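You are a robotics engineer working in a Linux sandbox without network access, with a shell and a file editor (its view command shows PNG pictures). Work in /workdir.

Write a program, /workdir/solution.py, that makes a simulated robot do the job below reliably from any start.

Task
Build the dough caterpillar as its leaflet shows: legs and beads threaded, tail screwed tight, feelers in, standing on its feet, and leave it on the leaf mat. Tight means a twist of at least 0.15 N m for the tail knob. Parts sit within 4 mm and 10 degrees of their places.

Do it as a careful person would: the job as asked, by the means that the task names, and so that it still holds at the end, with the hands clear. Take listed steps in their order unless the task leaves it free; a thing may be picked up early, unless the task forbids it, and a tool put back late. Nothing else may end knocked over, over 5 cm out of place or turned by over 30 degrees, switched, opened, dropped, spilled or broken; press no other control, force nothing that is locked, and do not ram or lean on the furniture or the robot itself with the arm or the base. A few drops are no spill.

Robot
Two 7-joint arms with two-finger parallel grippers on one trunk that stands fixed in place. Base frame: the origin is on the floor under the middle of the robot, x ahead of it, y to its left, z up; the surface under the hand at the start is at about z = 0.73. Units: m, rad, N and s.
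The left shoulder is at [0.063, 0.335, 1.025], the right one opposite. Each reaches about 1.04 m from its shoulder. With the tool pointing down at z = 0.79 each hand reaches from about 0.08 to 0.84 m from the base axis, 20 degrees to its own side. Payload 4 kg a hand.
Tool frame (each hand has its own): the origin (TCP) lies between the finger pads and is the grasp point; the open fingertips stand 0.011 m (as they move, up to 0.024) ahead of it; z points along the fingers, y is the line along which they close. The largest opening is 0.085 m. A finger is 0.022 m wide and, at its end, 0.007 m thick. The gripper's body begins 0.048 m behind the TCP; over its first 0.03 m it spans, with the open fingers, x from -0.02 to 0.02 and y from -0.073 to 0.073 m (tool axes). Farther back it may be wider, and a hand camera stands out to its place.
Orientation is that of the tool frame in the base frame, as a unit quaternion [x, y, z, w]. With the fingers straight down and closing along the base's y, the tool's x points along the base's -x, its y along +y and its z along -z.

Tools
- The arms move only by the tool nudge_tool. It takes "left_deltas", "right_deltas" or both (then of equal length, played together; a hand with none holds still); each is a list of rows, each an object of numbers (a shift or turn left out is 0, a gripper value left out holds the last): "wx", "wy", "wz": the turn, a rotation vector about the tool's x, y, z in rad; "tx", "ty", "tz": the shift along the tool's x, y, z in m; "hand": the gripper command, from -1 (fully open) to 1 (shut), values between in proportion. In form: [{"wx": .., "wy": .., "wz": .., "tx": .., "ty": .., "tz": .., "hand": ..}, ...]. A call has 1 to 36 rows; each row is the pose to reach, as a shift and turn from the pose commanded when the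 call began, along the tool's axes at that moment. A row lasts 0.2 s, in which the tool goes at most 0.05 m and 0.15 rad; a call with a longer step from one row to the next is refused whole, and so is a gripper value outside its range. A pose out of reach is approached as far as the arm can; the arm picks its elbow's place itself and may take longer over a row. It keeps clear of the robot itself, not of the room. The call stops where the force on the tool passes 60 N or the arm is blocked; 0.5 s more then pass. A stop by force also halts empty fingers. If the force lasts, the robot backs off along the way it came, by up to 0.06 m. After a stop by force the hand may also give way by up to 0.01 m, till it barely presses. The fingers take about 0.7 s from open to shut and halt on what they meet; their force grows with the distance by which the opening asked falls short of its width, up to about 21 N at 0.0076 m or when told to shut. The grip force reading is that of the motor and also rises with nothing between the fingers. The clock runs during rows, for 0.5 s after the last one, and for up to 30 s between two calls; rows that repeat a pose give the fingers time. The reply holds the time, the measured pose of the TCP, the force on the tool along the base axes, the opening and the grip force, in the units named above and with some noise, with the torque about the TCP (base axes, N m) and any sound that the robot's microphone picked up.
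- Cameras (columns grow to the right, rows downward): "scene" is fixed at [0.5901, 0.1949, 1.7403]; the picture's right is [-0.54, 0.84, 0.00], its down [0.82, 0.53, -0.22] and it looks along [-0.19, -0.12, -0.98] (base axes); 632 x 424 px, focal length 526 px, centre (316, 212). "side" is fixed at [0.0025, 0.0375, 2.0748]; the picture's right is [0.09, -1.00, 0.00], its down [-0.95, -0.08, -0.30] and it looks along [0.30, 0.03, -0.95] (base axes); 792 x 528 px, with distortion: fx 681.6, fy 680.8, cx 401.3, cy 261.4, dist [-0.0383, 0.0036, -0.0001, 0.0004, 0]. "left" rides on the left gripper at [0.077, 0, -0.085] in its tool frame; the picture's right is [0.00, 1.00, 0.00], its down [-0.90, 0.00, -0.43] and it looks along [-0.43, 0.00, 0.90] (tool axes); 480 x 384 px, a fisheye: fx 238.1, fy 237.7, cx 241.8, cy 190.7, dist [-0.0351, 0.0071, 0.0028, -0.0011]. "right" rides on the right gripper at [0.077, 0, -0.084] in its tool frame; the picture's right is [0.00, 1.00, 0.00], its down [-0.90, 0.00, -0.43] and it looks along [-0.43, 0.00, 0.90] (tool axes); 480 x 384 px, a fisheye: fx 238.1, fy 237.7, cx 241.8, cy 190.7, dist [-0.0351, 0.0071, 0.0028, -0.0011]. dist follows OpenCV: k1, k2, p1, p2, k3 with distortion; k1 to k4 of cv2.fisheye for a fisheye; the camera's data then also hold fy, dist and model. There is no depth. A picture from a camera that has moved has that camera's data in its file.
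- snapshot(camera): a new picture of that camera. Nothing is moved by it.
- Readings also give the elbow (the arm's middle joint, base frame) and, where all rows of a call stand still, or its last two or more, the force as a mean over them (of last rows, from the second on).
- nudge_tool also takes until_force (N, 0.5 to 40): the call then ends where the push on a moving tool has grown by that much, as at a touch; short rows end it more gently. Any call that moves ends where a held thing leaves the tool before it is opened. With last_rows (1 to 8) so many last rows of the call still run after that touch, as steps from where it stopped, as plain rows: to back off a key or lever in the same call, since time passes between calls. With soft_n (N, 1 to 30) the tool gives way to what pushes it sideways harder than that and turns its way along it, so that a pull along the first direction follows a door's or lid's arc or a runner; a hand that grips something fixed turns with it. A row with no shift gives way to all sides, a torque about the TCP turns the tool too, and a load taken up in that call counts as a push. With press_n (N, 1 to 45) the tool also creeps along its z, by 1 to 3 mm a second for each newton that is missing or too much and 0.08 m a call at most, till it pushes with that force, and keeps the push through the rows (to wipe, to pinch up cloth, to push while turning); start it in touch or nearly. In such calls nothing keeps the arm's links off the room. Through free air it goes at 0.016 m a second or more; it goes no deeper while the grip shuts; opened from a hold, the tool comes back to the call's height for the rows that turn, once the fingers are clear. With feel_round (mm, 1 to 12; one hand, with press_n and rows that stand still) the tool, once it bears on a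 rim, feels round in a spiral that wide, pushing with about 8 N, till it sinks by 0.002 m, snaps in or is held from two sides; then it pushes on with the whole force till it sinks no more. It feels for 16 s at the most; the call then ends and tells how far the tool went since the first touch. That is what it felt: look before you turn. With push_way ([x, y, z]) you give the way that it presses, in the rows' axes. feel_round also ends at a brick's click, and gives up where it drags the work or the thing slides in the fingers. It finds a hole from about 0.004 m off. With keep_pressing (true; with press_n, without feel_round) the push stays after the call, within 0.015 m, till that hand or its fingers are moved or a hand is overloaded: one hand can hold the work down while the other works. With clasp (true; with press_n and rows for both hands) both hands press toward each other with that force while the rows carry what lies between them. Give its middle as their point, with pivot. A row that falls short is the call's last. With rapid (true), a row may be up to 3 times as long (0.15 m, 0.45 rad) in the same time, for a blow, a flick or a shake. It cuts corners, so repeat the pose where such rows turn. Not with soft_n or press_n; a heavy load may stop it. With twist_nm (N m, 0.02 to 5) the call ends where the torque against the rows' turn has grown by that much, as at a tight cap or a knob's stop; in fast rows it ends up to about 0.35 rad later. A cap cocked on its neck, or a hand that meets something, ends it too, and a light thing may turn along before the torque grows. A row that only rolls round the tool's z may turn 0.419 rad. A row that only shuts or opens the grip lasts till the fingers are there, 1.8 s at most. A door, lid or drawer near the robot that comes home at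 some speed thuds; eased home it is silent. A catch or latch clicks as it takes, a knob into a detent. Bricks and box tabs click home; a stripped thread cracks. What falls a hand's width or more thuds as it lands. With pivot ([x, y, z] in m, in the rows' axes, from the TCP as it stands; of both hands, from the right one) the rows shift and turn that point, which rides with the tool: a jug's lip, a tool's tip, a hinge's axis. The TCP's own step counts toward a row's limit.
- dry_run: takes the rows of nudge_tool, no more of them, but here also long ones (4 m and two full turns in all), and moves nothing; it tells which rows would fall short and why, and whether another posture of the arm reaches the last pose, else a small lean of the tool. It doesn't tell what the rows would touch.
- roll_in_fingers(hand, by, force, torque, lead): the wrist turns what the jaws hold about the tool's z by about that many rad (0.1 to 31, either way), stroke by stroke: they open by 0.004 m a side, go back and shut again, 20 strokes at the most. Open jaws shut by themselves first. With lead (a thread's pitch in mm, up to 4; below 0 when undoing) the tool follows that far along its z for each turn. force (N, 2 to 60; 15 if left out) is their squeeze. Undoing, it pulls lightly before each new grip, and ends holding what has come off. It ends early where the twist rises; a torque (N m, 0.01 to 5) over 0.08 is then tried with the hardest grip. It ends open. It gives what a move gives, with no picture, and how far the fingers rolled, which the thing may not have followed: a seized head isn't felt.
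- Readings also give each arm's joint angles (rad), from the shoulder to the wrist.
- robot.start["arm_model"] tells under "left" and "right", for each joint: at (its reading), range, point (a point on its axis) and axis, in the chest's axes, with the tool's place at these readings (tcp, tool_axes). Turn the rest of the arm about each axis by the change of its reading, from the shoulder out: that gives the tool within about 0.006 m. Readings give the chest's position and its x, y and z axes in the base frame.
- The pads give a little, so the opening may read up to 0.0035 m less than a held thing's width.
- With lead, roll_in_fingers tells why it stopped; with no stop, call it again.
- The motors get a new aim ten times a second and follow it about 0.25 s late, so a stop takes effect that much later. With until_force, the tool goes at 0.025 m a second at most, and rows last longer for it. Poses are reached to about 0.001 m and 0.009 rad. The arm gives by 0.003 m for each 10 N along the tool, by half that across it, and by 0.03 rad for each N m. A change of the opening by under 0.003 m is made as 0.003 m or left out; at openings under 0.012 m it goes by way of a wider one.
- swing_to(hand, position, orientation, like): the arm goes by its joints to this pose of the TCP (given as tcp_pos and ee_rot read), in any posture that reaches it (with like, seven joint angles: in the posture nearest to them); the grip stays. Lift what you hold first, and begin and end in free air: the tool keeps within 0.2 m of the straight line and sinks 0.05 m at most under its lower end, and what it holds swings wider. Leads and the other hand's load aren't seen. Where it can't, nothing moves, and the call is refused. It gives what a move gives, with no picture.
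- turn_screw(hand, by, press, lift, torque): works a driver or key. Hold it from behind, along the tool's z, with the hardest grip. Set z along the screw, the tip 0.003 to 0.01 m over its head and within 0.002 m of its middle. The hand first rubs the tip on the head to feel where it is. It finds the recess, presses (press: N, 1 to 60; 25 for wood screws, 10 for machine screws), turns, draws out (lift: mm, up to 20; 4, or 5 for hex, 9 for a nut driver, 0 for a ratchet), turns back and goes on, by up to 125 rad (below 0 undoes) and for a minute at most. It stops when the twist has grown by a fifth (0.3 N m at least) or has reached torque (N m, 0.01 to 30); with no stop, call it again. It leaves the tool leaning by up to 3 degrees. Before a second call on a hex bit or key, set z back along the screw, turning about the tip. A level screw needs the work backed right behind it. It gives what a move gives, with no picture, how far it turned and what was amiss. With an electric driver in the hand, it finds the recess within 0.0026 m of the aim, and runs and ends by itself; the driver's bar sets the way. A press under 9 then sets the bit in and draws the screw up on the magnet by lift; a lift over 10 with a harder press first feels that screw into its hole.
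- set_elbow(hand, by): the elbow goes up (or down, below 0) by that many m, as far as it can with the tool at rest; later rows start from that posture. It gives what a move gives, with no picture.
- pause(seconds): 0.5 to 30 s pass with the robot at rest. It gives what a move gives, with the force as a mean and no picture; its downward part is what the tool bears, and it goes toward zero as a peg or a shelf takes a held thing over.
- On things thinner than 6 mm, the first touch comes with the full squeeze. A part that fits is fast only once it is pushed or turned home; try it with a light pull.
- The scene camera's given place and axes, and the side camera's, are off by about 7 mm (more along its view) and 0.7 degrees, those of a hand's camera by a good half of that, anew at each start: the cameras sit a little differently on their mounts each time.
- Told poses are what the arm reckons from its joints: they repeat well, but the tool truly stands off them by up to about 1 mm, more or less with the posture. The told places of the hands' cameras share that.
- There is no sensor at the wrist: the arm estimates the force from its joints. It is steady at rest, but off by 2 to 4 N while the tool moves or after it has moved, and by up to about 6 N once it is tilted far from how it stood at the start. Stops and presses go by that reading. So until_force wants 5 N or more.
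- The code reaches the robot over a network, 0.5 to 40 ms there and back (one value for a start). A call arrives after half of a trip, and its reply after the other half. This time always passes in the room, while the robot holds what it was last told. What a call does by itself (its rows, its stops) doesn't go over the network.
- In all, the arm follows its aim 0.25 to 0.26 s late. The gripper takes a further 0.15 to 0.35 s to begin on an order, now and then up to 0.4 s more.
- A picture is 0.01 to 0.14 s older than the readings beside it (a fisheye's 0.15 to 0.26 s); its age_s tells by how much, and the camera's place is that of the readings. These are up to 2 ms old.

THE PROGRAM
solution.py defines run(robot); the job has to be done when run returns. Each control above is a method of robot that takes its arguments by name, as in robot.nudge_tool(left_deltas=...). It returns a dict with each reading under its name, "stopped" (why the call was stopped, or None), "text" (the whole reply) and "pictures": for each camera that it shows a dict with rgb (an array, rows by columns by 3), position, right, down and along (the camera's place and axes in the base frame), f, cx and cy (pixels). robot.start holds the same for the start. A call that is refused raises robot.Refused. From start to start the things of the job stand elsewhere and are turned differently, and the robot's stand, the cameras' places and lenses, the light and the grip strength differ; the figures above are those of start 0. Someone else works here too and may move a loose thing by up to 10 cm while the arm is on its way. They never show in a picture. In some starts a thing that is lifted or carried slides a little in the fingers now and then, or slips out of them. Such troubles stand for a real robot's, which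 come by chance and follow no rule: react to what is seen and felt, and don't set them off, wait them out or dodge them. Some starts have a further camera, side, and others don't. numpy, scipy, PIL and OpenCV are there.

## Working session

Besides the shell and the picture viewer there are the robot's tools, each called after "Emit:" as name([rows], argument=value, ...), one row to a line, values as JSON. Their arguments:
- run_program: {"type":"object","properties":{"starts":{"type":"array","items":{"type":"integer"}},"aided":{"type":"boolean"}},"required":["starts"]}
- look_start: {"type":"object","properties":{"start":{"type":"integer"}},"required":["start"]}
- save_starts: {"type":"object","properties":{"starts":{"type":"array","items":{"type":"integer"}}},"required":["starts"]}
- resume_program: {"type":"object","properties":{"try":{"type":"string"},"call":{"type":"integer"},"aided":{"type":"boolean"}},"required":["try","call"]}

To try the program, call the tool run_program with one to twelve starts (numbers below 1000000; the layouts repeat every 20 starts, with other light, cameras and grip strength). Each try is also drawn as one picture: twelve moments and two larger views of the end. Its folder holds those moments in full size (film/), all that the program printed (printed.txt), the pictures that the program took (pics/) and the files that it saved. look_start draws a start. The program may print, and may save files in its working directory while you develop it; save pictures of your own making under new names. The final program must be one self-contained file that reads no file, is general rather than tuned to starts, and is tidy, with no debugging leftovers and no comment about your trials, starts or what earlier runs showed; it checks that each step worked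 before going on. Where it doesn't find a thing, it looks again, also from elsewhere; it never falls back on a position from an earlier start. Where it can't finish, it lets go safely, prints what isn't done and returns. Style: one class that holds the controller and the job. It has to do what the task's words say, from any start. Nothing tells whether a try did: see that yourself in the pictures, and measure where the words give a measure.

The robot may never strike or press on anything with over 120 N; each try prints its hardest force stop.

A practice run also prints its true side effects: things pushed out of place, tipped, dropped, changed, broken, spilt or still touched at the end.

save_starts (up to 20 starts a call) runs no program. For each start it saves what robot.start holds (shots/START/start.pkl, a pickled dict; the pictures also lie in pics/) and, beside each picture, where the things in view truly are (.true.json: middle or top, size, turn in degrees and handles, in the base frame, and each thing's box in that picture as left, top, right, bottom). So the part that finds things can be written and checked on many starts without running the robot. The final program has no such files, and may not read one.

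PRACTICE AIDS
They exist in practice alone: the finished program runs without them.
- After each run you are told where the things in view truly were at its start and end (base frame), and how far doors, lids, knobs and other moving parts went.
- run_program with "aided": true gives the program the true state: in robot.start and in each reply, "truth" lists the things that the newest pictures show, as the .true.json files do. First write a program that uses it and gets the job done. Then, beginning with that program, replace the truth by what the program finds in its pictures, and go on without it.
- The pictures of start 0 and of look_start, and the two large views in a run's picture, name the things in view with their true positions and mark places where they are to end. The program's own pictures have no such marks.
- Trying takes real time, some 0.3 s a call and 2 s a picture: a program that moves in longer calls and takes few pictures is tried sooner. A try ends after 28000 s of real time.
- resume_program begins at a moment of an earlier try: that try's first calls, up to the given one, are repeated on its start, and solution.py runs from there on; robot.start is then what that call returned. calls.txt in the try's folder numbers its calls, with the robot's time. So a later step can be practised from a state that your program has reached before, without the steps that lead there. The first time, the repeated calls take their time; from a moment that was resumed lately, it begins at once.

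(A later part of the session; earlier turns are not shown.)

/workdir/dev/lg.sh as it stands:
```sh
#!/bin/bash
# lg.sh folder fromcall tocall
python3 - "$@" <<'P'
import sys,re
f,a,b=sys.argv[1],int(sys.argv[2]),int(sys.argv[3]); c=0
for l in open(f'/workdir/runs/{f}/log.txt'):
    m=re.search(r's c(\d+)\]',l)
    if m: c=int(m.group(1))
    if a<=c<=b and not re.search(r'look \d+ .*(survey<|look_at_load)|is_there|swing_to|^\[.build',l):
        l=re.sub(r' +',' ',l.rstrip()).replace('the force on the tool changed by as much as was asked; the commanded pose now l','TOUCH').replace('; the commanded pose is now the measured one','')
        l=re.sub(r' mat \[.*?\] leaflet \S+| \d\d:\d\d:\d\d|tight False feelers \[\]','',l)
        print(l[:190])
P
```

```bash
cd /workdir; for s in 9 13; do grep -E "^S |##|ERR|SOUND|held \[" runs/037_start$s/log.txt | cut -c1-570; done
```

```text
  ## free [(43,), (40, 41.6)] 40.5/0.0(1.4) 40.5 | 40.5/0.0(1.4) 40.5 | 40.5/0.0(1.0) 40.5 |
  ## free [(41, 42.6)] 41.1/0.0(1.3) 41.1 | 41.1/0.1(1.4) 41.1 | 41.1/0.1(1.4) 41.1 |
  ## free [(41, 41, 42.6)] 41.1/0.2(1.6) 41.1 | 41.1/0.0(1.6) 41.1 | 41.1/0.1(1.6) 41.1 |
  ## free [(43,), (40, 40, 41.6)] 40.5/0.0(1.7) 40.5 | 39.9/0.1(1.1) 39.9 | 39.9/0.0(1.1) 39.9 |
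  ## free [(41, 41, 41, 42.6)] 41.1/0.0(1.7) 41.1 | 41.1/0.1(1.7) 41.1 | 41.1/0.1(1.7) 41.1 |
  ## red [(43,), (40, 41.6)] 41.7/1.4(1.6) 42.9/0.5(1.8) 42.9/0.1(1.7) 42.9/0.0(2.0) 42.9/0.1(2.1) 39.9/1.8(1.2) 42.9/0.2(2.0) 42.9/0.1(2.0) 42.9/0.0(1.9) 42.9/0.0(1.9) 42.0/2.0(1.9) 42.0/0.9(1.6) 40.8/1.3(1.4) 40.8/1.4(0.9) 42.3/2.3(1.4) 39.3/2.1(1.5) 40.8/1.6(1.4) 42.9/0.1(1.8) 41.1/1.5(1.4) 40.8/1.3(1.4)
  ## orange [(41, 42.6)] 44.1/0.1(2.2) 43.2/0.6(1.8) 42.9/0.2(1.8) 41.1/1.3(1.4) 41.7/0.7(1.7) 41.1/1.2(1.3) 41.7/0.9(1.6) 44.1/0.2(2.1) 41.7/1.4(1.4) 42.0/1.0(1.3) 41.1/1.2(1.3) 41.7/1.2(1.4) 41.1/1.5(1.3) 41.7/1.0(1.3) 41.1/0.9(1.4) 41.7/1.2(1.3) 44.1/0.1(1.6) 43.2/0.9(2.1) 42.9/0.3(2.3) 43.2/0.0(1.9)
  ## orange [(41, 41, 42.6)] 44.1/0.0(2.1) 41.7/1.6(1.5) 42.3/0.0(2.2) 44.1/0.2(2.0) 41.1/1.0(1.5) 44.1/0.0(2.0) 41.1/0.6(1.9) 43.5/0.1(2.1) 41.1/1.0(1.5) 41.7/1.0(1.5) 43.5/0.0(2.5) 41.1/1.1(1.5) 41.7/0.9(1.4) 43.5/0.1(2.2) 41.1/1.1(1.6) 43.2/0.0(2.3) 41.7/1.1(1.3) 44.1/0.1(2.3) 41.1/0.6(1.5) 41.7/0.8(1.3)
  ## blue [(43,), (40, 40, 41.6)] 42.0/0.0(1.7) 40.5/0.7(1.2) 40.8/1.6(1.1) 40.5/1.3(1.1) 40.5/0.3(1.1) 40.8/0.9(1.1) 40.5/0.3(1.1) 40.8/0.5(1.1) 40.8/0.6(1.1) 40.5/1.5(1.1) 40.8/1.4(1.1) 40.8/0.3(1.1) 42.3/0.1(1.8) 40.8/0.8(1.1) 40.8/1.1(1.2) 40.5/0.9(1.1) 40.8/0.7(1.1) 40.8/0.4(1.1) 39.9/1.0(1.1) 42.9/0.0(1.7)
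  ## blue [(41, 41, 41, 42.6)] 43.2/0.0(2.4) 43.2/0.0(2.0) 42.3/0.7(2.5) 42.3/0.0(2.6) 44.1/0.1(2.2) 41.1/0.4(1.8) 41.7/0.8(1.9) 42.0/0.6(1.6) 41.1/1.0(1.8) 41.7/1.0(1.7) 41.7/0.5(1.9) 40.8/0.6(1.7) 41.1/0.4(1.9) 43.2/0.0(2.1) 43.2/0.1(2.2) 42.9/0.1(2.1) 41.7/0.5(1.8) 42.9/0.1(2.4) 41.1/1.4(1.7) 41.7/0.9(1.7)
  ## free [(43,), (40, 41.6)] 40.4/0.0(1.4) 40.4 | 40.4/0.0(1.4) 40.4 | 40.4/0.0(1.4) 40.4 |
  ## free [(41, 42.6)] 41.3/0.2(1.3) 41.3 | 41.3/0.1(1.3) 41.3 | 41.3/0.2(1.4) 41.3 |
  ## free [(41, 41, 42.6)] 41.3/0.0(1.5) 41.3 | 41.3/0.0(1.5) 41.3 | 41.3/0.1(1.5) 41.3 |
  ## free [(43,), (40, 40, 41.6)] 40.4/0.0(1.1) 40.4 | 40.4/0.0(1.1) 40.4 | 40.4/0.1(1.1) 40.4 |
  ## free [(41, 41, 41, 42.6)] 41.3/0.0(1.7) 41.3 | 41.3/0.1(1.8) 41.3 | 41.3/0.1(1.7) 41.3 |
  ## red [(43,), (40, 41.6)] 42.0/0.1(1.5) 40.4/0.2(1.4) 40.4/0.6(1.4) 40.8/0.5(0.8) 40.8/1.0(0.9) 40.0/1.2(1.4) 40.4/0.7(0.9) 40.4/0.0(1.4) 40.4/0.4(0.9) 40.8/0.1(0.9) 40.0/0.0(1.4) 40.0/0.9(1.4) 40.4/1.1(1.5) 40.4/1.3(1.4) 40.8/0.0(0.9) 40.4/0.0(1.4) 40.4/0.2(1.5) 40.4/0.8(1.4) 40.4/0.5(0.9) 40.8/0.6(1.4)
  ## orange [(41, 42.6)] 43.6/0.5(2.1) 43.6/0.4(2.0) 43.6/1.0(2.0) 43.6/0.0(2.0) 41.3/1.6(1.3) 43.6/0.4(2.0) 41.3/1.6(1.3) 43.6/0.1(2.0) 41.3/0.8(1.3) 43.2/1.0(2.3) 44.0/0.6(2.0) 42.8/0.2(1.8) 42.0/1.3(1.3) 41.3/1.6(1.3) 43.6/0.2(2.0) 41.3/0.9(1.3) 43.6/0.8(1.8) 43.6/0.7(2.0) 42.8/0.1(2.1) 41.3/1.0(1.3)
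  ## orange [(41, 41, 42.6)] 43.2/0.9(2.2) 43.2/0.8(2.6) 42.8/0.4(2.2) 41.3/1.0(1.5) 43.6/0.6(2.2) 42.3/1.2(2.2) 43.6/0.8(2.2) 43.6/0.1(2.0) 44.0/0.1(2.0) 41.3/1.3(1.6) 43.6/0.4(2.2) 42.8/0.3(2.2) 41.3/1.1(1.5) 43.2/1.1(2.0) 41.3/0.7(1.5) 43.2/0.1(2.4) 42.8/0.4(2.2) 41.3/1.5(1.5) 42.8/0.1(2.2) 41.3/0.3(1.5)
  ## blue [(43,), (40, 40, 41.6)] 41.6/0.7(2.0) 41.6/0.8(2.0) 42.0/0.6(2.0) 41.6/0.0(2.0) 40.0/0.8(1.1) 40.0/0.8(1.1) 40.4/0.6(1.1) 40.4/0.1(1.1) 40.4/0.2(1.0) 40.8/0.1(1.1) 40.0/0.5(1.1) 40.0/0.9(1.1) 40.4/0.6(1.1) 40.4/0.5(1.2) 40.4/1.0(1.1) 40.8/0.4(1.1) 42.8/0.0(1.9) 40.0/0.5(1.1) 40.4/0.3(1.1) 40.4/0.6(1.1)
  ## blue [(41, 41, 41, 42.6)] 44.0/0.8(2.4) 41.3/1.4(1.7) 43.2/0.3(2.4) 43.6/1.3(2.4) 43.6/1.1(2.5) 43.2/0.1(2.2) 42.8/0.0(2.5) 41.3/0.6(1.5) 42.8/0.0(2.2) 42.8/0.1(2.2) 41.3/0.6(1.7) 43.2/0.0(2.4) 42.8/0.9(2.4) 41.3/0.5(1.7) 41.3/0.1(1.7) 42.8/0.1(2.0) 41.3/1.0(1.9) 42.8/0.1(2.4) 41.3/1.0(1.7) 42.3/0.0(2.1)
```

```bash
cd /workdir; grep -n "close_on\|SOUND\|PRINT" runs/029_start12/log.txt | cut -c1-120; dev/lg.sh 029_start12 395 600 | grep -v "close_on" | head -50
```

```text
8:      grip [33s c24] left close_on 0.0084 -> 0.0116 13.1
17:      grip [78s c47] left close_on 0.0084 -> 0.0092 0.1
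18:      grip [80s c48] left close_on 0.0072 -> 0.0088 5.6
19:      grip [81s c49] left close_on 0.006 -> 0.0075 24.2
145:PRINT [413s c235] Setback: the part isn't between the fingers.
245:      grip [646s c388] left close_on 0.0465 -> 0.0513 13.7
261:      grip [684s c414] right close_on 0.0 -> 0.0316 39.9
262:      grip [695s c418] right close_on 0.0 -> 0.032 40.0
263:      grip [707s c422] right close_on 0.0 -> 0.032 39.4
264:      grip [718s c426] right close_on 0.0 -> 0.0316 39.4
265:      grip [729s c430] right close_on 0.0 -> 0.0316 40.0
266:      grip [740s c434] right close_on 0.0 -> 0.0316 40.1
267:      grip [751s c438] right close_on 0.0 -> 0.032 39.4
268:      grip [763s c442] right close_on 0.0 -> 0.0316 39.7
269:      grip [774s c446] right close_on 0.0 -> 0.0316 40.0
270:      grip [779s c450] right close_on 0.0 -> 0.032 40.1
280:      grip [897s c476] right close_on 0.0 -> 0.032 39.5
289:PRINT [1000s c518] Setback: no head is to be seen.
297:PRINT [1075s c550] Setback: no head is to be seen.
305:PRINT [1155s c582] Setback: no head is to be seen.
313:PRINT [1240s c614] Setback: no head is to be seen.
 look 84 [657s c396] right pick_up<fetch
 fit pick_up score 0.75 shift [-0.18 0.33 0.03] turn [0. 0. 0.] -> [ 528.66 -238.52 747.03]
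 fit pick_up score 0.80 shift [-0.01 0.03 0.03] turn [ 0. -0. 0.02] -> [ 528.65 -238.49 747.05]
 grip [659s c398] right pick_up 0.0 -> 0.0316 40.1
 held [-0.1 -0.1 -0.2 -0. -0. 0. ] change [-0. -0.1 -0. -0. -0. 0. ] w 0.0316 true-est [ 0.43 -0.35 -0.8 ] tilt 0 yaw -81.0 vs 91
 held [-0.1 -0.1 -0.2 -0. -0. 0. ] change [-0. -0. -0. -0. -0. 0.] w 0.0316 true-est [ 0.04 -0.63 -0.19] tilt 0 yaw -80.0 vs 91
 fit find_top score 0.93 shift [ 1.02 -0.2 -0.35] turn [-0.01 -0. 0. ] -> [489.91 98.44 997.24]
 held [-0.2 -0.1 -0.3 -0. 0. 0. ] change [-0.1 -0. -0.1 0. 0.1 0. ] w 0.0316 true-est [ 0.33 -0.3 0.1 ] tilt 0 yaw -80.0 vs 91
 [823s c451] roll_in_fingers tighten_knob<screw_tail right [0.4894, 0.0984, 1.0125] F [0.2, 1.2, -1.7] w 0.0479 ['fingers rolled: 8.796', 'strokes: 5', 'stopped: the twist at the wrist rose 
 [853s c453] roll_in_fingers tighten_knob<screw_tail right [0.4894, 0.0992, 1.0129] F [1.6, 1.9, -1.3] w 0.0473 ['fingers rolled: 1.815', 'strokes: 4', 'stopped: the twist at the wrist rose 
 grip [862s c459] left rest 0.067 -> 0.0677 0.1
SURVEY [880s c468] count 9 body [497.79 95.42 753.45] 12.3 squared True tight True feelers [] next ['standing it on its feet']
 look 90 [892s c473] right take_top<lay_down
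 fit find_top score 0.89 shift [0.2 0.67 0.07] turn [-0. 0.01 -0. ] -> [ 498.02 96.12 1001.52]
 off [898s c477] shift_work<lay_down right [-0.1 -0.1 1.7 0.2 -0.1 0.2] q [ 0.56 0.86 -0.66 0.76 0.49 1.64 2.36]
 grip [915s c482] right rest 0.0496 -> 0.0503 0.1
 look 93 [936s c494] left search<survey
 look 94 [948s c500] right search<survey
 look 95 [966s c507] left search<survey
 look 96 [991s c515] right search<survey
PRINT [1000s c518] Setback: no head is to be seen.
 look 99 [1014s c526] left search<survey
 look 100 [1026s c532] right search<survey
 look 101 [1043s c539] left search<survey
 look 102 [1066s c547] right search<survey
PRINT [1075s c550] Setback: no head is to be seen.
 look 105 [1090s c558] left search<survey
 look 106 [1102s c564] right search<survey
 look 107 [1120s c571] left search<survey
 look 108 [1146s c579] right search<survey
PRINT [1155s c582] Setback: no head is to be seen.
 look 111 [1173s c590] left search<survey
 look 112 [1186s c596] right search<survey
```

View /workdir/runs/029_start12/film.png

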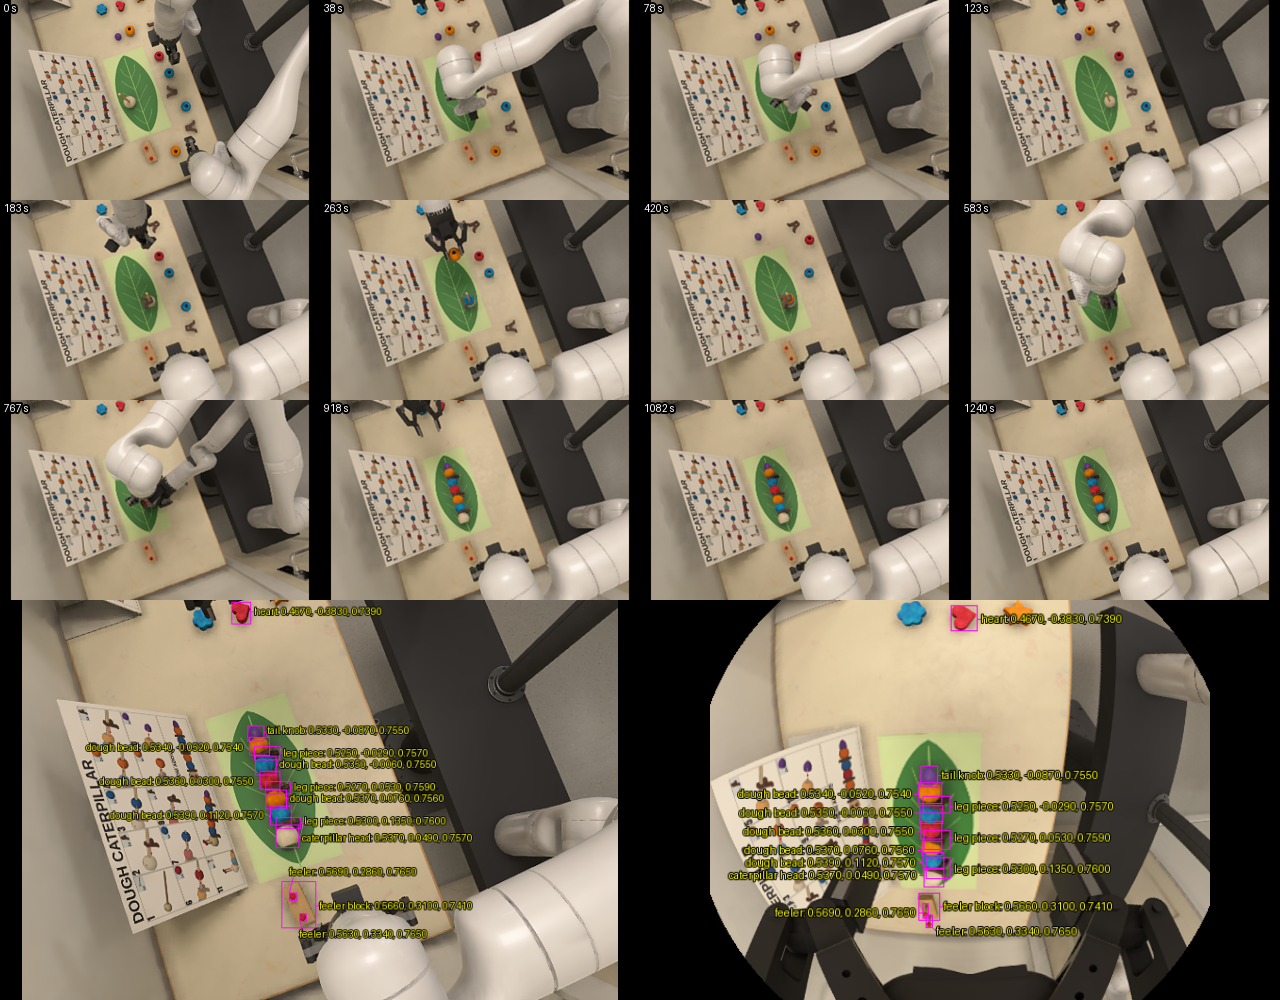

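```bash
cd /workdir; ls; wc -l src/*; cat src/a_geometry.py src/b_shapes.py
```

```text
dev
job.py
pics
runs
shots
solution.py
src
start0
tab.py
v
  114 src/a_geometry.py
  134 src/b_shapes.py
  201 src/c_seeing.py
  157 src/d_finding.py
   91 src/e_arms.py
  424 src/f_control.py
  309 src/g_job.py
    4 src/z_run.py
 1434 total
"""Builds the dough caterpillar of the leaflet and leaves it standing on the leaf mat.

The head is stood on the mat with its rod up, the legs and beads are threaded from above, and
the tail knob is screwed on while the other hand holds the head. The caterpillar is then tipped
onto its feet and gets its feelers. Everything is found with the two hand cameras, by fitting
the outlines of the parts to the edges in the pictures.
"""
from itertools import product
from types import SimpleNamespace as Record

import cv2
import numpy as np
from numpy.linalg import inv, norm
from scipy.spatial.transform import Rotation

MM = 0.001
DEG = np.pi / 180
UP = np.array([0.0, 0.0, 1.0])
HANDS = ("left", "right")
TABLE = 0.73
MAT, MAT_TOP = (0.2, 0.4), TABLE + 2 * MM
LEAFLET_WIDTH, LEAFLET_HEIGHT, LEAFLET_SLOPE = 0.42, 0.265, 0.72
TURNS = np.arange(0, 360, 30) * DEG


# ------------------------------------------------------------------ poses, as 4 x 4 matrices

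def frame(position=(0, 0, 0), turn=(0, 0, 0)):
    """The pose with that position and rotation vector; stacks of them give stacks."""
    position, turn = np.broadcast_arrays(np.asarray(position, float), np.asarray(turn, float))
    pose = np.zeros(turn.shape[:-1] + (4, 4))
    matrices = Rotation.from_rotvec(turn.reshape(-1, 3).copy()).as_matrix()
    pose[..., :3, :3] = matrices.reshape(turn.shape + (3,))
    pose[..., :3, 3] = position
    pose[..., 3, 3] = 1
    return pose


def origin(pose):
    return pose[..., :3, 3]


def turn_of(pose):
    turns = Rotation.from_matrix(pose[..., :3, :3].reshape(-1, 3, 3)).as_rotvec()
    return turns.reshape(pose.shape[:-2] + (3,))


def apply(pose, points):
    return points @ np.swapaxes(pose[..., :3, :3], -1, -2) + pose[..., None, :3, 3]


def moved(pose, shift):
    return frame(shift) @ pose


def placed(pose, position):
    return moved(pose, position - origin(pose))


def at_height(pose, z):
    return moved(pose, np.multiply.outer(z - pose[..., 2, 3], UP))


def upright(position, yaw=0.0):
    return frame(position, np.multiply.outer(yaw, UP))


def aim(position, heading, lean=0.0):
    """A tool pose, fingers down, that leans them toward the heading and its camera away."""
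    return upright(position, heading) @ frame(turn=(0, np.pi - lean, 0))


def on_its_side(position, heading):
    """The pose of a lying part: z toward the heading, x down."""
    return upright(position, heading) @ frame(turn=(0, np.pi / 2, 0))


def heading_of(pose):
    """The heading of a pose made by aim; for an upright or lying part, the one it was made with."""
    return np.arctan2(-pose[..., 0, 1], pose[..., 1, 1])


def stands(pose):
    return pose[2, 2] > 0.7


def toward(heading):
    return np.array([np.cos(heading), np.sin(heading), 0.0])


def wrap(angle):
    return (angle + np.pi) % (2 * np.pi) - np.pi


def unit(vectors):
    return vectors / np.maximum(norm(vectors, axis=-1, keepdims=True), 1e-12)


def apart(one, other):
    """The level distance between two poses."""
    return norm((origin(one) - origin(other))[..., :2], axis=-1)


def between(start, end, swing, share):
    """The pose a share of the way along a straight move that swings so far about the vertical."""
    rest = turn_of(inv(start) @ upright((0, 0, 0), -swing) @ end)
    pose = upright((0, 0, 0), swing * share) @ start @ frame(turn=rest * share)
    return placed(pose, origin(start) + (origin(end) - origin(start)) * share)


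def difference(one, other):
    """How far two poses are apart, and by what angle."""
    step = inv(one) @ other
    return norm(origin(step)), norm(turn_of(step))


# ------------------------------------------------------------------ the parts

# A shape is a list of convex pieces. Each has a mix of red, green and blue that reads higher
# inside its outline than outside. A piece that is `facing` somewhere is a hole in a surface.
MIX = {"blue": (-1, 0, 1), "orange": (1, 0, -1), "red": (1, -1, 0), "purple": (0, -3, 2.4),
       "pale": (0, 0, 2), "cream": (1, -2, 1), "wood": (2, 0, -2), "brown": (0.1, -1.3, 0),
       "dark": (-0.4, -0.5, -0.3), "dark blue": (0, -0.5, -1), "dark orange": (-1, -0.3, 0),
       "dark red": (-1.2, 0, 0)}
# Hue in degrees, saturation and brightness, each from and to, with the table taken for white.
COLOURS = {"blue": (180, 230, 0.45, 1, 0.2, 2), "orange": (18, 55, 0.6, 1, 0.4, 2),
           "red": (-25, 12, 0.52, 1, 0.25, 2), "purple": (240, 300, 0.28, 1, 0.2, 2),
           "brown": (-25, 32, 0.1, 0.6, 0.17, 0.72), "green": (80, 160, 0.09, 1, 0.3, 2),
           "wood": (10, 50, 0.2, 0.6, 0.45, 1.1)}


def piece(points, colour=None, facing=None):
    mix = None if colour is None else np.array(MIX[colour], float)
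    return Record(points=np.asarray(points, float) * MM, mix=mix, facing=facing)


def lathe(profile, sides=36):
    angles = np.arange(sides) * 2 * np.pi / sides
    return np.array([(r * np.cos(a), r * np.sin(a), z) for r, z in profile for a in angles])


def ball(radius, half_length, centre=0.0):
    angles = np.linspace(-1, 1, 13) * np.arcsin(half_length / radius)
    return lathe(zip(radius * np.cos(angles), centre + radius * np.sin(angles)))


def box(xs, ys, zs):
    return np.array([(x, y, z) for x in xs for y in ys for z in zs], float)


def plate(corners, side=1):
    return np.array([(x, side * y, z) for x, y in corners for z in (-5, 5)], float)


def posed(shape, pose):
    return [Record(points=apply(pose, each.points), mix=each.mix,
                   facing=None if each.facing is None else pose[:3, :3] @ each.facing)
            for each in shape]


def bead(colour):
    bores = [piece(lathe([(6.9, 16 * end)]), f"dark {colour}", end * UP) for end in (1, -1)]
    return [piece(ball(22.1, 18), colour)] + bores


def feeler(length):
    return [piece(ball(7.5, 7.5), "red"),
            piece(lathe([(3, 0), (3, 2.5 - length), (2, -length)], 16), "wood")]


def rod(start, colour="wood"):
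    """The rod, from so many mm above the head's middle up to its tip."""
    shaft = [piece(box((-4.5, 4.5), (-4.5, 4.5), (start, 224)), colour)] if start < 224 else []
    return shaft + [piece(lathe([(3.6, max(start, 224)), (3.6, 243), (2.8, 244)], 16), colour)]


# Each part's z runs along the rod, toward the tail, and its x toward the feet.
HUB = [(-14, 8.5), (-8.8, 14), (4.9, 14), (14, 4)]
SHANK = [(4.9, 14), (25.3, 21.8), (34, 21.8), (34, 11.5), (14, 4), (4.9, 4)]
TOE = [(25.3, 21.8), (27.2, 29), (31.5, 29), (34, 26), (34, 21.8)]
LEG = ([piece(np.r_[plate(HUB), plate(HUB, -1)], "brown")]
       + [piece(plate(corners, side), "brown") for corners in (SHANK, TOE) for side in (1, -1)]
       + [piece(box((-4.8, 4.8), (-4.8, 4.8), [5 * end]), "dark", end * UP) for end in (1, -1)])
KNOB = [piece(lathe([(15, -17), (16, -3.5), (14, 3), (10, 8), (6.7, 13), (1.5, 16)]), "purple")]
STICK = 51.5 * MM                      # from the middle of a feeler's ball to its foot
FEELER = feeler(51.5)
HEAD_BACK, ROD_TIP = 21 * MM, 244 * MM  # along the rod, from the middle of the head
HOLES = np.array([(-24.3, 11.35, -1.2), (-24.3, -11.35, -1.2)]) * MM
HOLE_DEPTH = 17 * MM
HEAD = [piece(ball(27, 21), "cream")] + [
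    piece([hole + (side * 0.467 * y, y, z) for y, z, _ in lathe([(3.4, 0)], 16)], "dark",
          unit(hole)) for hole, side in zip(HOLES / MM, (1, -1))]
BLOCK = [piece(box((-21, 69), (-20, 20), (-56.5, -34.5)), "wood")]   # about one of its feelers
# The open gripper as its own camera sees it: pad, finger, knuckle, links and palm, in tool axes.
GRIPPER = [piece(np.multiply(corners, (1, side, 1)), "dark") for side in (1, -1) for corners in (
    [(11.4, 48.5, -1.6), (11.3, 48.6, 6.2), (9.9, 41.6, 8.1), (-10.1, 42.3, 9.3),
     (-9.5, 41.8, -27)],
    [(7.7, 55.2, -25.1), (7.5, 55.3, -1.9), (7.4, 53.4, 3.1)],
    [(11.8, 56.3, -36), (12.9, 54.5, -32.9), (12.6, 52.5, -30.1)],
    [(8.1, 67.3, -35.3), (7.3, 60.9, -32.4)],
    [(12.6, 69.6, -66.7), (12.4, 73.1, -41.3), (12.4, 72.5, -38.7), (12.6, 70.2, -36.5),
     (13.1, 65.7, -35.9), (11.4, 62.3, -37.6)],
    [(-10.6, 61, -41.5), (-11, 58.2, -65.4)],
    [(17.9, 29.3, -67.7), (17.5, 40, -55.4), (17.5, 31.3, -47.7), (18.1, 20.7, -60)],
    [(8.8, 23.6, -56.4), (9, 20.1, -53.1), (8.9, 16.2, -51.2)],
    [(11.1, 16.3, -49.7), (11, 7.8, -49.7), (10.8, 3.8, -50.7)])]


SPINS = upright((0, 0, 0), TURNS)


def kind_of_part(shape, colour, symmetries, ways, tilt=6.0, **measures):
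    """A kind of part; its symmetries are the turns after which it is the same.

    It is put in place in one of so many ways round, and its outline can tell a tilt in the
    fingers of about so many degrees. Its measures, in mm: the radius; the height of its middle
    when standing and lying; the least and greatest width of its patch of colour; the opening with
    which the fingers come, the squeeze that they are told to shut to, and the least that they
    read with it gripped.
    """
    return Record(shape=shape, colour=colour, symmetries=symmetries, round=len(symmetries) > 1,
                  ways=SPINS[::len(SPINS) // ways], tilt=tilt,
                  **{name: np.multiply(value, MM) for name, value in measures.items()})


# A bead is soft and a firm grip narrows its bore, so it is held lightly and square to the rod.
PARTS = {
    "leg": kind_of_part(LEG, "brown", SPINS[:1], 1, radius=32, standing=5, lying=5,
                        patch=(25, 65), opening=48, squeeze=0, gripped=25),
    "knob": kind_of_part(KNOB, "purple", SPINS, 12, radius=17, standing=17, lying=16,
                         patch=(24, 50), opening=55, squeeze=0, gripped=28),
    "feeler": kind_of_part(FEELER, "red", SPINS, 2, radius=9, standing=56.5, lying=7.5,
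                           patch=(9, 23), opening=35, squeeze=9, gripped=11),
    **{colour: kind_of_part(bead(colour), colour, np.r_[SPINS, SPINS @ frame(turn=(np.pi, 0, 0))],
                            4, 0.3, radius=23, standing=18, lying=22,
                            patch=(32, 68), opening=64, squeeze=38, gripped=37)
       for colour in ("blue", "orange", "red")}}
ORDER = ("leg", "blue", "orange", "leg", "red", "blue", "leg", "orange", "knob")
LENGTHS = np.array([2 * PARTS[kind].standing for kind in ORDER])
TOPS = HEAD_BACK + np.r_[0, np.cumsum(LENGTHS)]    # where so many parts end, from the head's middle
PLACES = frame(np.outer(TOPS[:-1] + LENGTHS / 2, UP))
STANDING, LYING = MAT_TOP + HEAD_BACK, MAT_TOP + 34 * MM   # the height of the head's middle


def body_shape(count):
    """The head and its rod with so many parts on it."""
    return HEAD + rod(21) + [each for kind, place in zip(ORDER[:count], PLACES)
                             for each in posed(PARTS[kind].shape, place) if each.facing is None]
```

```bash
cd /workdir; cat src/c_seeing.py src/d_finding.py
```

```text
# ------------------------------------------------------------------ pictures

def make_view(picture, tool, opening, mount=None):
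    """A hand camera's picture, white-balanced on its bright parts, with the camera's pose.

    mount is the camera's pose in the tool's frame, and the told one where it is left out.
    """
    rgb = picture["rgb"].astype(np.float32)
    brightness = rgb.sum(axis=2)
    low, high = np.percentile(brightness, (60, 90))
    white = np.median(rgb[(brightness >= low) & (brightness <= high)], axis=0)
    axes = np.column_stack([picture[axis] for axis in ("right", "down", "along")])
    told = frame(picture["position"], Rotation.from_matrix(axes).as_rotvec())
    return Record(rgb=cv2.GaussianBlur(rgb / np.maximum(white, 1), (0, 0), 0.6), tool=tool,
                  pose=told if mount is None else tool @ mount, dist=np.array(picture["dist"]),
                  focal=np.array([picture["f"], picture["fy"]]),
                  centre=np.array([picture["cx"], picture["cy"]]),
                  blanks=posed(fingers(opening), tool))


def fingers(opening):
    """Blank pieces for what the hand hides in its own picture."""
    half = opening / 2 / MM
    tip = 24 - 13 * (half / 42.5) ** 3
    blocks = [box((-11, 11), (half, half + 8), (tip - 38, tip)),
              box((-8, 8), (half, half + 14), (tip - 45, tip - 6)),
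              np.r_[box((-14, 19), (half + 1, half + 30), [tip - 42]),
                    box((-19, 19), (0, 62), [-80]), box([-19], (0, 40), [-48])]]
    return [piece(block * (1, side, 1)) for block in blocks for side in (1, -1)]


def hiding(view, shape):
    """The view with whatever a posed shape covers left out."""
    blanks = [piece(each.points / MM) for each in shape if each.facing is None]
    return Record(**{**vars(view), "blanks": view.blanks + blanks})


def from_tool(view):
    """The view in the frame of the tool that took it."""
    back = inv(view.tool)
    return Record(**{**vars(view), "pose": back @ view.pose, "blanks": posed(view.blanks, back)})


def stretch(view, angle):
    return np.polyval(np.r_[view.dist[::-1], 1], angle ** 2)


def project(view, points):
    local = (points - origin(view.pose)) @ view.pose[:3, :3]
    angle = np.arctan2(norm(local[..., :2], axis=-1), local[..., 2])[..., None]
    return unit(local[..., :2]) * angle * stretch(view, angle) * view.focal + view.centre


def sight(view, pixels):
    """The directions, in the base frame, in which those pixels look."""
    offset = (pixels - view.centre) / view.focal
    angle = radius = norm(offset, axis=-1, keepdims=True)
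    for _ in range(6):
        angle = radius / stretch(view, angle)
    return np.concatenate([unit(offset) * np.sin(angle), np.cos(angle)], -1) @ view.pose[:3, :3].T


def in_picture(view, pixels, margin=6):
    size = np.array(view.rgb.shape[1::-1])
    return (((pixels > margin) & (pixels < size - margin)).all(axis=-1)
            & (norm(pixels - view.centre, axis=-1) < 0.53 * size[0] - margin))


def sample(view, pixels):
    pixels = pixels.astype(np.float32)
    return cv2.remap(view.rgb, pixels[..., 0], pixels[..., 1], cv2.INTER_LINEAR)


def coloured(rgb, colour):
    hue, saturation, value = np.moveaxis(cv2.cvtColor(rgb, cv2.COLOR_RGB2HSV), -1, 0)
    first, last, pale, full, dark, bright = COLOURS[colour]
    return (((hue - first) % 360 < last - first) & (saturation > pale) & (saturation <= full)
            & (value > dark) & (value < bright))


def patches(view, colour, z):
    """The patches of a colour, each as the points where its pixels meet the level z."""
    mask = cv2.morphologyEx(coloured(view.rgb, colour).astype(np.uint8), cv2.MORPH_OPEN,
                            np.ones((3, 3), np.uint8))
    for blank in view.blanks:
        cv2.fillConvexPoly(mask, cv2.convexHull(project(view, blank.points).astype(np.int32)), 0)
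    count, labels = cv2.connectedComponents(mask)
    eye, found = origin(view.pose), []
    for label in range(1, count):
        pixels = np.argwhere(labels == label)[:, ::-1]
        rays = sight(view, pixels)
        if len(pixels) >= 15 and rays[:, 2].max() < -0.15:
            ranges = (z - eye[2]) / rays[:, 2]
            points = eye + rays * ranges[:, None]
            width = 2 * np.sqrt((ranges ** 2).sum() / view.focal.prod() / np.pi)
            found.append(Record(points=points, middle=points.mean(axis=0), width=width))
    return found


def outline(view, shape, spacing=2.5):
    """Points along the outline of a posed shape: in space, in the picture, normal and mix."""
    eye = origin(view.pose)
    shape = [each for each in shape if each.facing is None
             or each.facing @ unit(eye - each.points.mean(axis=0)) > 0.35]
    ahead = unit(sum(unit(each.points.mean(axis=0) - eye) for each in shape if each.mix is not None))
    across = unit(np.cross(ahead, view.pose[:3, 1]))
    axes = np.column_stack([across, np.cross(ahead, across), ahead])
    hulls, rims = [], []
    for each in shape:
        local = (each.points - eye) @ axes
        flat = local[:, :2] / np.maximum(local[:, 2:], 0.1 * norm(local, axis=1, keepdims=True))
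        order = cv2.convexHull(flat.astype(np.float32), returnPoints=False)[:, 0]
        order = np.r_[order, order[0]]
        outward = unit(np.diff(flat[order], axis=0)[:, ::-1] * (1, -1))
        if each.facing is None:
            hulls.append((each, outward, (outward * flat[order[1:]]).sum(axis=1)))
        if each.mix is not None:
            rims.append((each, each.points[order], outward))
    found = []
    for each, corners, outward in rims:
        angles = norm(np.diff(unit(corners - eye), axis=0), axis=1)
        lengths = np.r_[0, np.cumsum(angles)] * view.focal[0]
        marks = np.arange(spacing / 2, lengths[-1], spacing)
        side = np.searchsorted(lengths, marks) - 1
        share = (marks - lengths[side]) / np.diff(lengths)[side]
        ranges = norm(corners - eye, axis=1)
        share = share * ranges[side] / (share * ranges[side] + (1 - share) * ranges[side + 1])
        points = corners[side] + (corners[side + 1] - corners[side]) * share[:, None]
        local = (points - eye) @ axes
        beyond = local[:, :2] / local[:, 2:] + outward[side] * 1.5 / view.focal[0]
        pixels = project(view, points)
        keep = in_picture(view, pixels)
        for other, normals, limits in hulls:
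            if other is not each and (each.facing is None or other.mix is None):
                keep &= (beyond @ normals.T > limits).any(axis=1)
        along = unit(project(view, points + unit(np.diff(corners, axis=0))[side] * 1e-5) - pixels)
        found.append(np.c_[points, pixels, along[:, ::-1] * (1, -1),
                           np.tile(each.mix, (len(points), 1))][keep])
    return np.split(np.concatenate(found), (3, 5, 7), axis=1)


def edges(view, pixels, normals, mixes, reach):
    """How far along each normal the picture's edge lies, and how much that finding counts."""
    steps = np.arange(-reach - 1.5, reach + 1.6, 0.5)
    colours = sample(view, pixels[:, None] + normals[:, None] * steps[:, None])
    profile = (colours * mixes[:, None]).sum(axis=2)
    fall, steps = profile[:, :-4] - profile[:, 4:], steps[2:-2]
    left, middle, right = fall[:, :-2], fall[:, 1:-1], fall[:, 2:]
    peaks = np.where((middle >= left) & (middle >= right), middle, 0)
    best = np.argmax(peaks / (1 + (steps[1:-1] / reach) ** 2), axis=1)
    left, middle, right, peak = (row[np.arange(len(best)), best]
                                 for row in (left, middle, right, peaks))
    offsets = steps[1:-1][best] + 0.25 * (right - left) / np.maximum(2 * middle - left - right, 1e-6)
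    return np.where(peak > 0, offsets, 0), np.clip((peak - 0.04) / 0.08, 0, 1)


def fit(views, shape, guess, slack, reaches=(8, 5, 3, 2, 2), axes=np.eye(3), give=MM):
    """The pose near a guess at which a shape's outline lies on the edges in the pictures.

    slack is the uncertainty of the guess along and about the axes, in mm and degrees; the
    shape may also swell a little. Returns the pose and the share of the outline that the
    pictures bear out.
    """
    scale = np.r_[np.multiply(slack, np.repeat((MM, DEG), 3)), 0.4]
    change, pose, score = np.zeros(7), guess, 0.0
    for reach in reaches:
        slopes, gaps, weights = [], [], []
        for view in views:
            points, pixels, normals, mixes = outline(view, posed(shape, pose) + view.blanks)
            if len(points):
                offsets, counts = edges(view, pixels, normals, mixes, reach)
                pull = ((project(view, points + axes.T[:, None] * 1e-5) - pixels) * normals).sum(2)
                twist = np.cross((points - origin(pose)) @ axes, pull.T)
                swell = 1 + give * view.focal[0] / norm(points - origin(view.pose), axis=1)
                slopes.append(np.c_[pull.T / 1e-5, twist / 1e-5, swell] * scale)
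                gaps.append(offsets - change[6] * scale[6] * swell)
                weights.append(counts)
        if sum(map(len, gaps)) < 12:
            return guess, 0.0
        slopes, gaps, weights = (np.concatenate(rows) for rows in (slopes, gaps, weights))
        step = np.zeros(7)
        for tolerance in (reach, reach / 2, reach / 4, reach / 4):
            trust = weights / (1 + ((gaps - slopes @ step) / tolerance) ** 2) ** 2
            step = np.linalg.solve(slopes.T * trust @ slopes + np.eye(7),
                                   slopes.T * trust @ gaps - change)
        change += step
        score = np.mean(weights * np.exp(-(gaps - slopes @ step) ** 2))
        shift, turn = (change * scale)[:6].reshape(2, 3) @ axes.T
        pose = placed(frame(turn=turn) @ guess, origin(guess) + shift)
    return pose, score


def cover(view, shape, colour):
    """The share of a posed shape's outline that has the colour just inside it."""
    solid = [each for each in shape if each.facing is None]
    _, pixels, normals, _ = outline(view, solid + view.blanks)
    if len(pixels) < 6:
        return 0.0
    return coloured(sample(view, (pixels - 2 * normals)[None]), colour).mean()


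# ------------------------------------------------------------------ finding things

def obstacle(xs, ys, zs, radius=0.0, slope=0.0):
    """A box, given by ranges or single values, that is widened by the radius and may lean back."""
    return Record(low=np.array([np.min(each) for each in (xs, ys, zs)]),
                  high=np.array([np.max(each) for each in (xs, ys, zs)]),
                  radius=radius, slope=slope)


def clearest(fits):
    return max(fits, key=lambda found: found[1], default=(None, 0.0))


def find_mount(view):
    """The camera's pose in the tool's frame, from the open gripper's outline, and the score."""
    view = from_tool(view)
    view.blanks = []
    seen, score = clearest(
        fit([view], posed(GRIPPER, inv(view.pose)), view.pose @ frame((0, 0, depth * MM)),
            (3, 3, 6, 0.4, 0.4, 0.4), (16, 12, 8, 5, 3, 2, 2, 2), view.pose[:3, :3], 0)
        for depth in (-8, -4, 0, 4, 8))
    return view.pose @ inv(seen) @ view.pose, score


def find_mat(views):
    """The middle of the mat, with y along its length and x away from the robot."""
    greens = [patch.points[:, :2] for view in views for patch in patches(view, "green", MAT_TOP)
              if patch.width > 0.1]
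    if not greens:
        return []
    hull = cv2.convexHull(np.concatenate(greens).astype(np.float32))
    shape = Record(**cv2.moments(hull))
    mat = upright((shape.m10 / shape.m00, shape.m01 / shape.m00, MAT_TOP),
                  np.arctan2(-2 * shape.mu11, shape.mu02 - shape.mu20) / 2)
    # In a glaring picture only the leaf shows, which is a little smaller than the mat.
    sides = np.ptp(hull[:, 0] @ mat[:2, :2], axis=0)
    return [mat] if np.allclose(sides, np.subtract(MAT, 0.015), atol=0.045) else []


def on_mat(mat, points, margin=0.0):
    return (abs(apply(inv(mat), points)[..., :2]) < np.divide(MAT, 2) - margin).all()


def find_leaflet(views, mat):
    """The leaflet as an obstacle: its print is the busiest stretch of the slope behind the mat."""
    foot, step = mat[0, 3] + MAT[0] / 2 + 0.025, 2 * MM
    ys, heights = np.meshgrid(np.arange(-0.4, 0.45, step), np.arange(0.02, 0.2, step))
    grid = np.stack([foot + LEAFLET_SLOPE * heights, ys, TABLE + heights], axis=-1)
    busy = sum((abs(np.gradient(sample(view, project(view, grid)).sum(axis=2), axis=0)) > 0.08)
               .sum(axis=0) for view in views)
    middle = ys[0, np.argmax(np.convolve(busy, np.ones(int((LEAFLET_WIDTH - 0.02) / step)), "same"))]
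    return obstacle((foot - 0.015, 2), middle + np.array([-0.5, 0.5]) * (LEAFLET_WIDTH + 0.02),
                    (0, TABLE + LEAFLET_HEIGHT), slope=LEAFLET_SLOPE)


def find_column(views, count):
    """Where the colours of the standing rod, with so many parts on it, line up best."""
    bands = [(PARTS[kind].colour, place[2, 3]) for kind, place in zip(ORDER[:count], PLACES)]
    bands += [("wood", height) for height in np.arange(TOPS[count] + 10 * MM, ROD_TIP, 20 * MM)]
    grid = np.stack(np.meshgrid(np.arange(0.25, 0.8, 3 * MM), np.arange(-0.4, 0.45, 3 * MM),
                                STANDING), axis=-1)[:, :, 0]
    votes = sum(coloured(sample(view, project(view, grid + height * UP)), colour).astype(float)
                for colour, height in bands for view in views)
    return grid.reshape(-1, 3)[np.argmax(cv2.blur(votes, (3, 3)))]


def body_guesses(views, count):
    """Poses that the head may have with so many parts on its rod, standing or lying."""
    yield from upright(find_column(views, count), TURNS if count else TURNS[:1])
    for view in views if count == len(ORDER) else ():
        for tail in sized_patches(view, PARTS["knob"], LYING):
            for middle in sized_patches(view, PARTS["red"], LYING):
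                along = unit(tail.middle - middle.middle)
                yield on_its_side(tail.middle - PLACES[-1, 2, 3] * along,
                                  np.arctan2(along[1], along[0]))


def find_body(views, count, expected):
    """The head's pose, with so many parts on its rod: where it is expected, or else anywhere."""
    shape, slack = body_shape(count), (6, 6, 0.5, 0.1, 0.1, 6 if count else 0.1)
    for guesses in (expected, body_guesses(views, count)):
        pose, score = clearest(fit(views, shape, guess, slack) for guess in guesses)
        if score > 0.5:
            return [pose]
    return []


def is_there(views, part, pose):
    """Whether the views show that part at that pose."""
    pose, score = fit(views, part.shape, pose, (1, 1, 2, 1, 1, 2), (3, 2))
    shape = posed(part.shape, pose)
    return score > 0.4 and np.mean([cover(view, shape, part.colour) for view in views]) > 0.4


def has_feeler(views, place):
    """Whether the views show a feeler in that place, in which it may lean a little."""
    pose, score = fit(views, feeler(34), place, (4, 4, 2, 8, 8, 0.1))
    off, top = origin(inv(place) @ pose), posed(FEELER[:1], pose)
    return (score > 0.4 and norm(off[:2]) < 10 * MM and abs(off[2]) < 5 * MM
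            and np.mean([cover(view, top, "red") for view in views]) > 0.4)


def sized_patches(view, part, z):
    return [patch for patch in patches(view, part.colour, z)
            if part.patch[0] < patch.width < part.patch[1]]


def part_guesses(view, kind, mat):
    """For each patch that may be such a part: the shapes and poses that it may have."""
    part = PARTS[kind]
    for high, low in zip(patches(view, part.colour, TABLE + part.standing),
                         patches(view, part.colour, TABLE + part.lying)):
        steep = unit(origin(view.pose) - high.middle)[2] > 0.5
        if not (steep and part.patch[0] < low.width and high.width < part.patch[1]):
            continue
        high, low = (patch.middle + (MAT_TOP - TABLE) * on_mat(mat, low.middle[None]) * UP
                     for patch in (high, low))
        if kind == "leg":
            yield [(LEG, upright(high - 10 * MM * toward(turn), turn)) for turn in TURNS]
        elif kind == "feeler":
            yield ([(FEELER + BLOCK, upright(high, turn)) for turn in TURNS]
                   + [(FEELER, on_its_side(low, turn) @ frame(turn=(0, -5 * DEG, 0)))
                      for turn in np.arange(0, 360, 15) * DEG])
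        else:
            yield ([(part.shape, upright(high))]
                   + [(part.shape, on_its_side(low, turn)) for turn in TURNS])


def find_parts(views, kind, mat):
    """The poses of the loose parts of a kind that the views show."""
    found, slack = [], (8, 8, 0.5, 0.1, 0.1, 15)
    for view in views:
        for options in part_guesses(view, kind, mat):
            fits = [fit([view], shape, guess, slack, (8, 5, 3, 2)) for shape, guess in options]
            # A lying part has fewer marks to match, so it has to fit by far the better.
            pose, score = clearest((pose, score * (1 if stands(pose) else 0.87))
                                   for pose, score in fits)
            if score > 0.65:
                found.append((pose, score / norm(origin(pose) - origin(view.pose))))
    poses = []
    for pose, _ in sorted(found, key=lambda each: -each[1]):
        if all(apart(pose, other) > PARTS[kind].radius for other in poses):
            poses.append(pose)
    return poses


def find_obstacles(views):
    """Cylinders round all that may be a loose part."""
    found = []
    for view, part in product(views, PARTS.values()):
        for patch in sized_patches(view, part, TABLE + part.standing):
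            if all(norm(patch.middle[:2] - other.low[:2]) > 10 * MM for other in found):
                top = TABLE + part.standing + part.lying
                found.append(obstacle(*patch.middle[:2], (0, top), part.radius))
    return found
```

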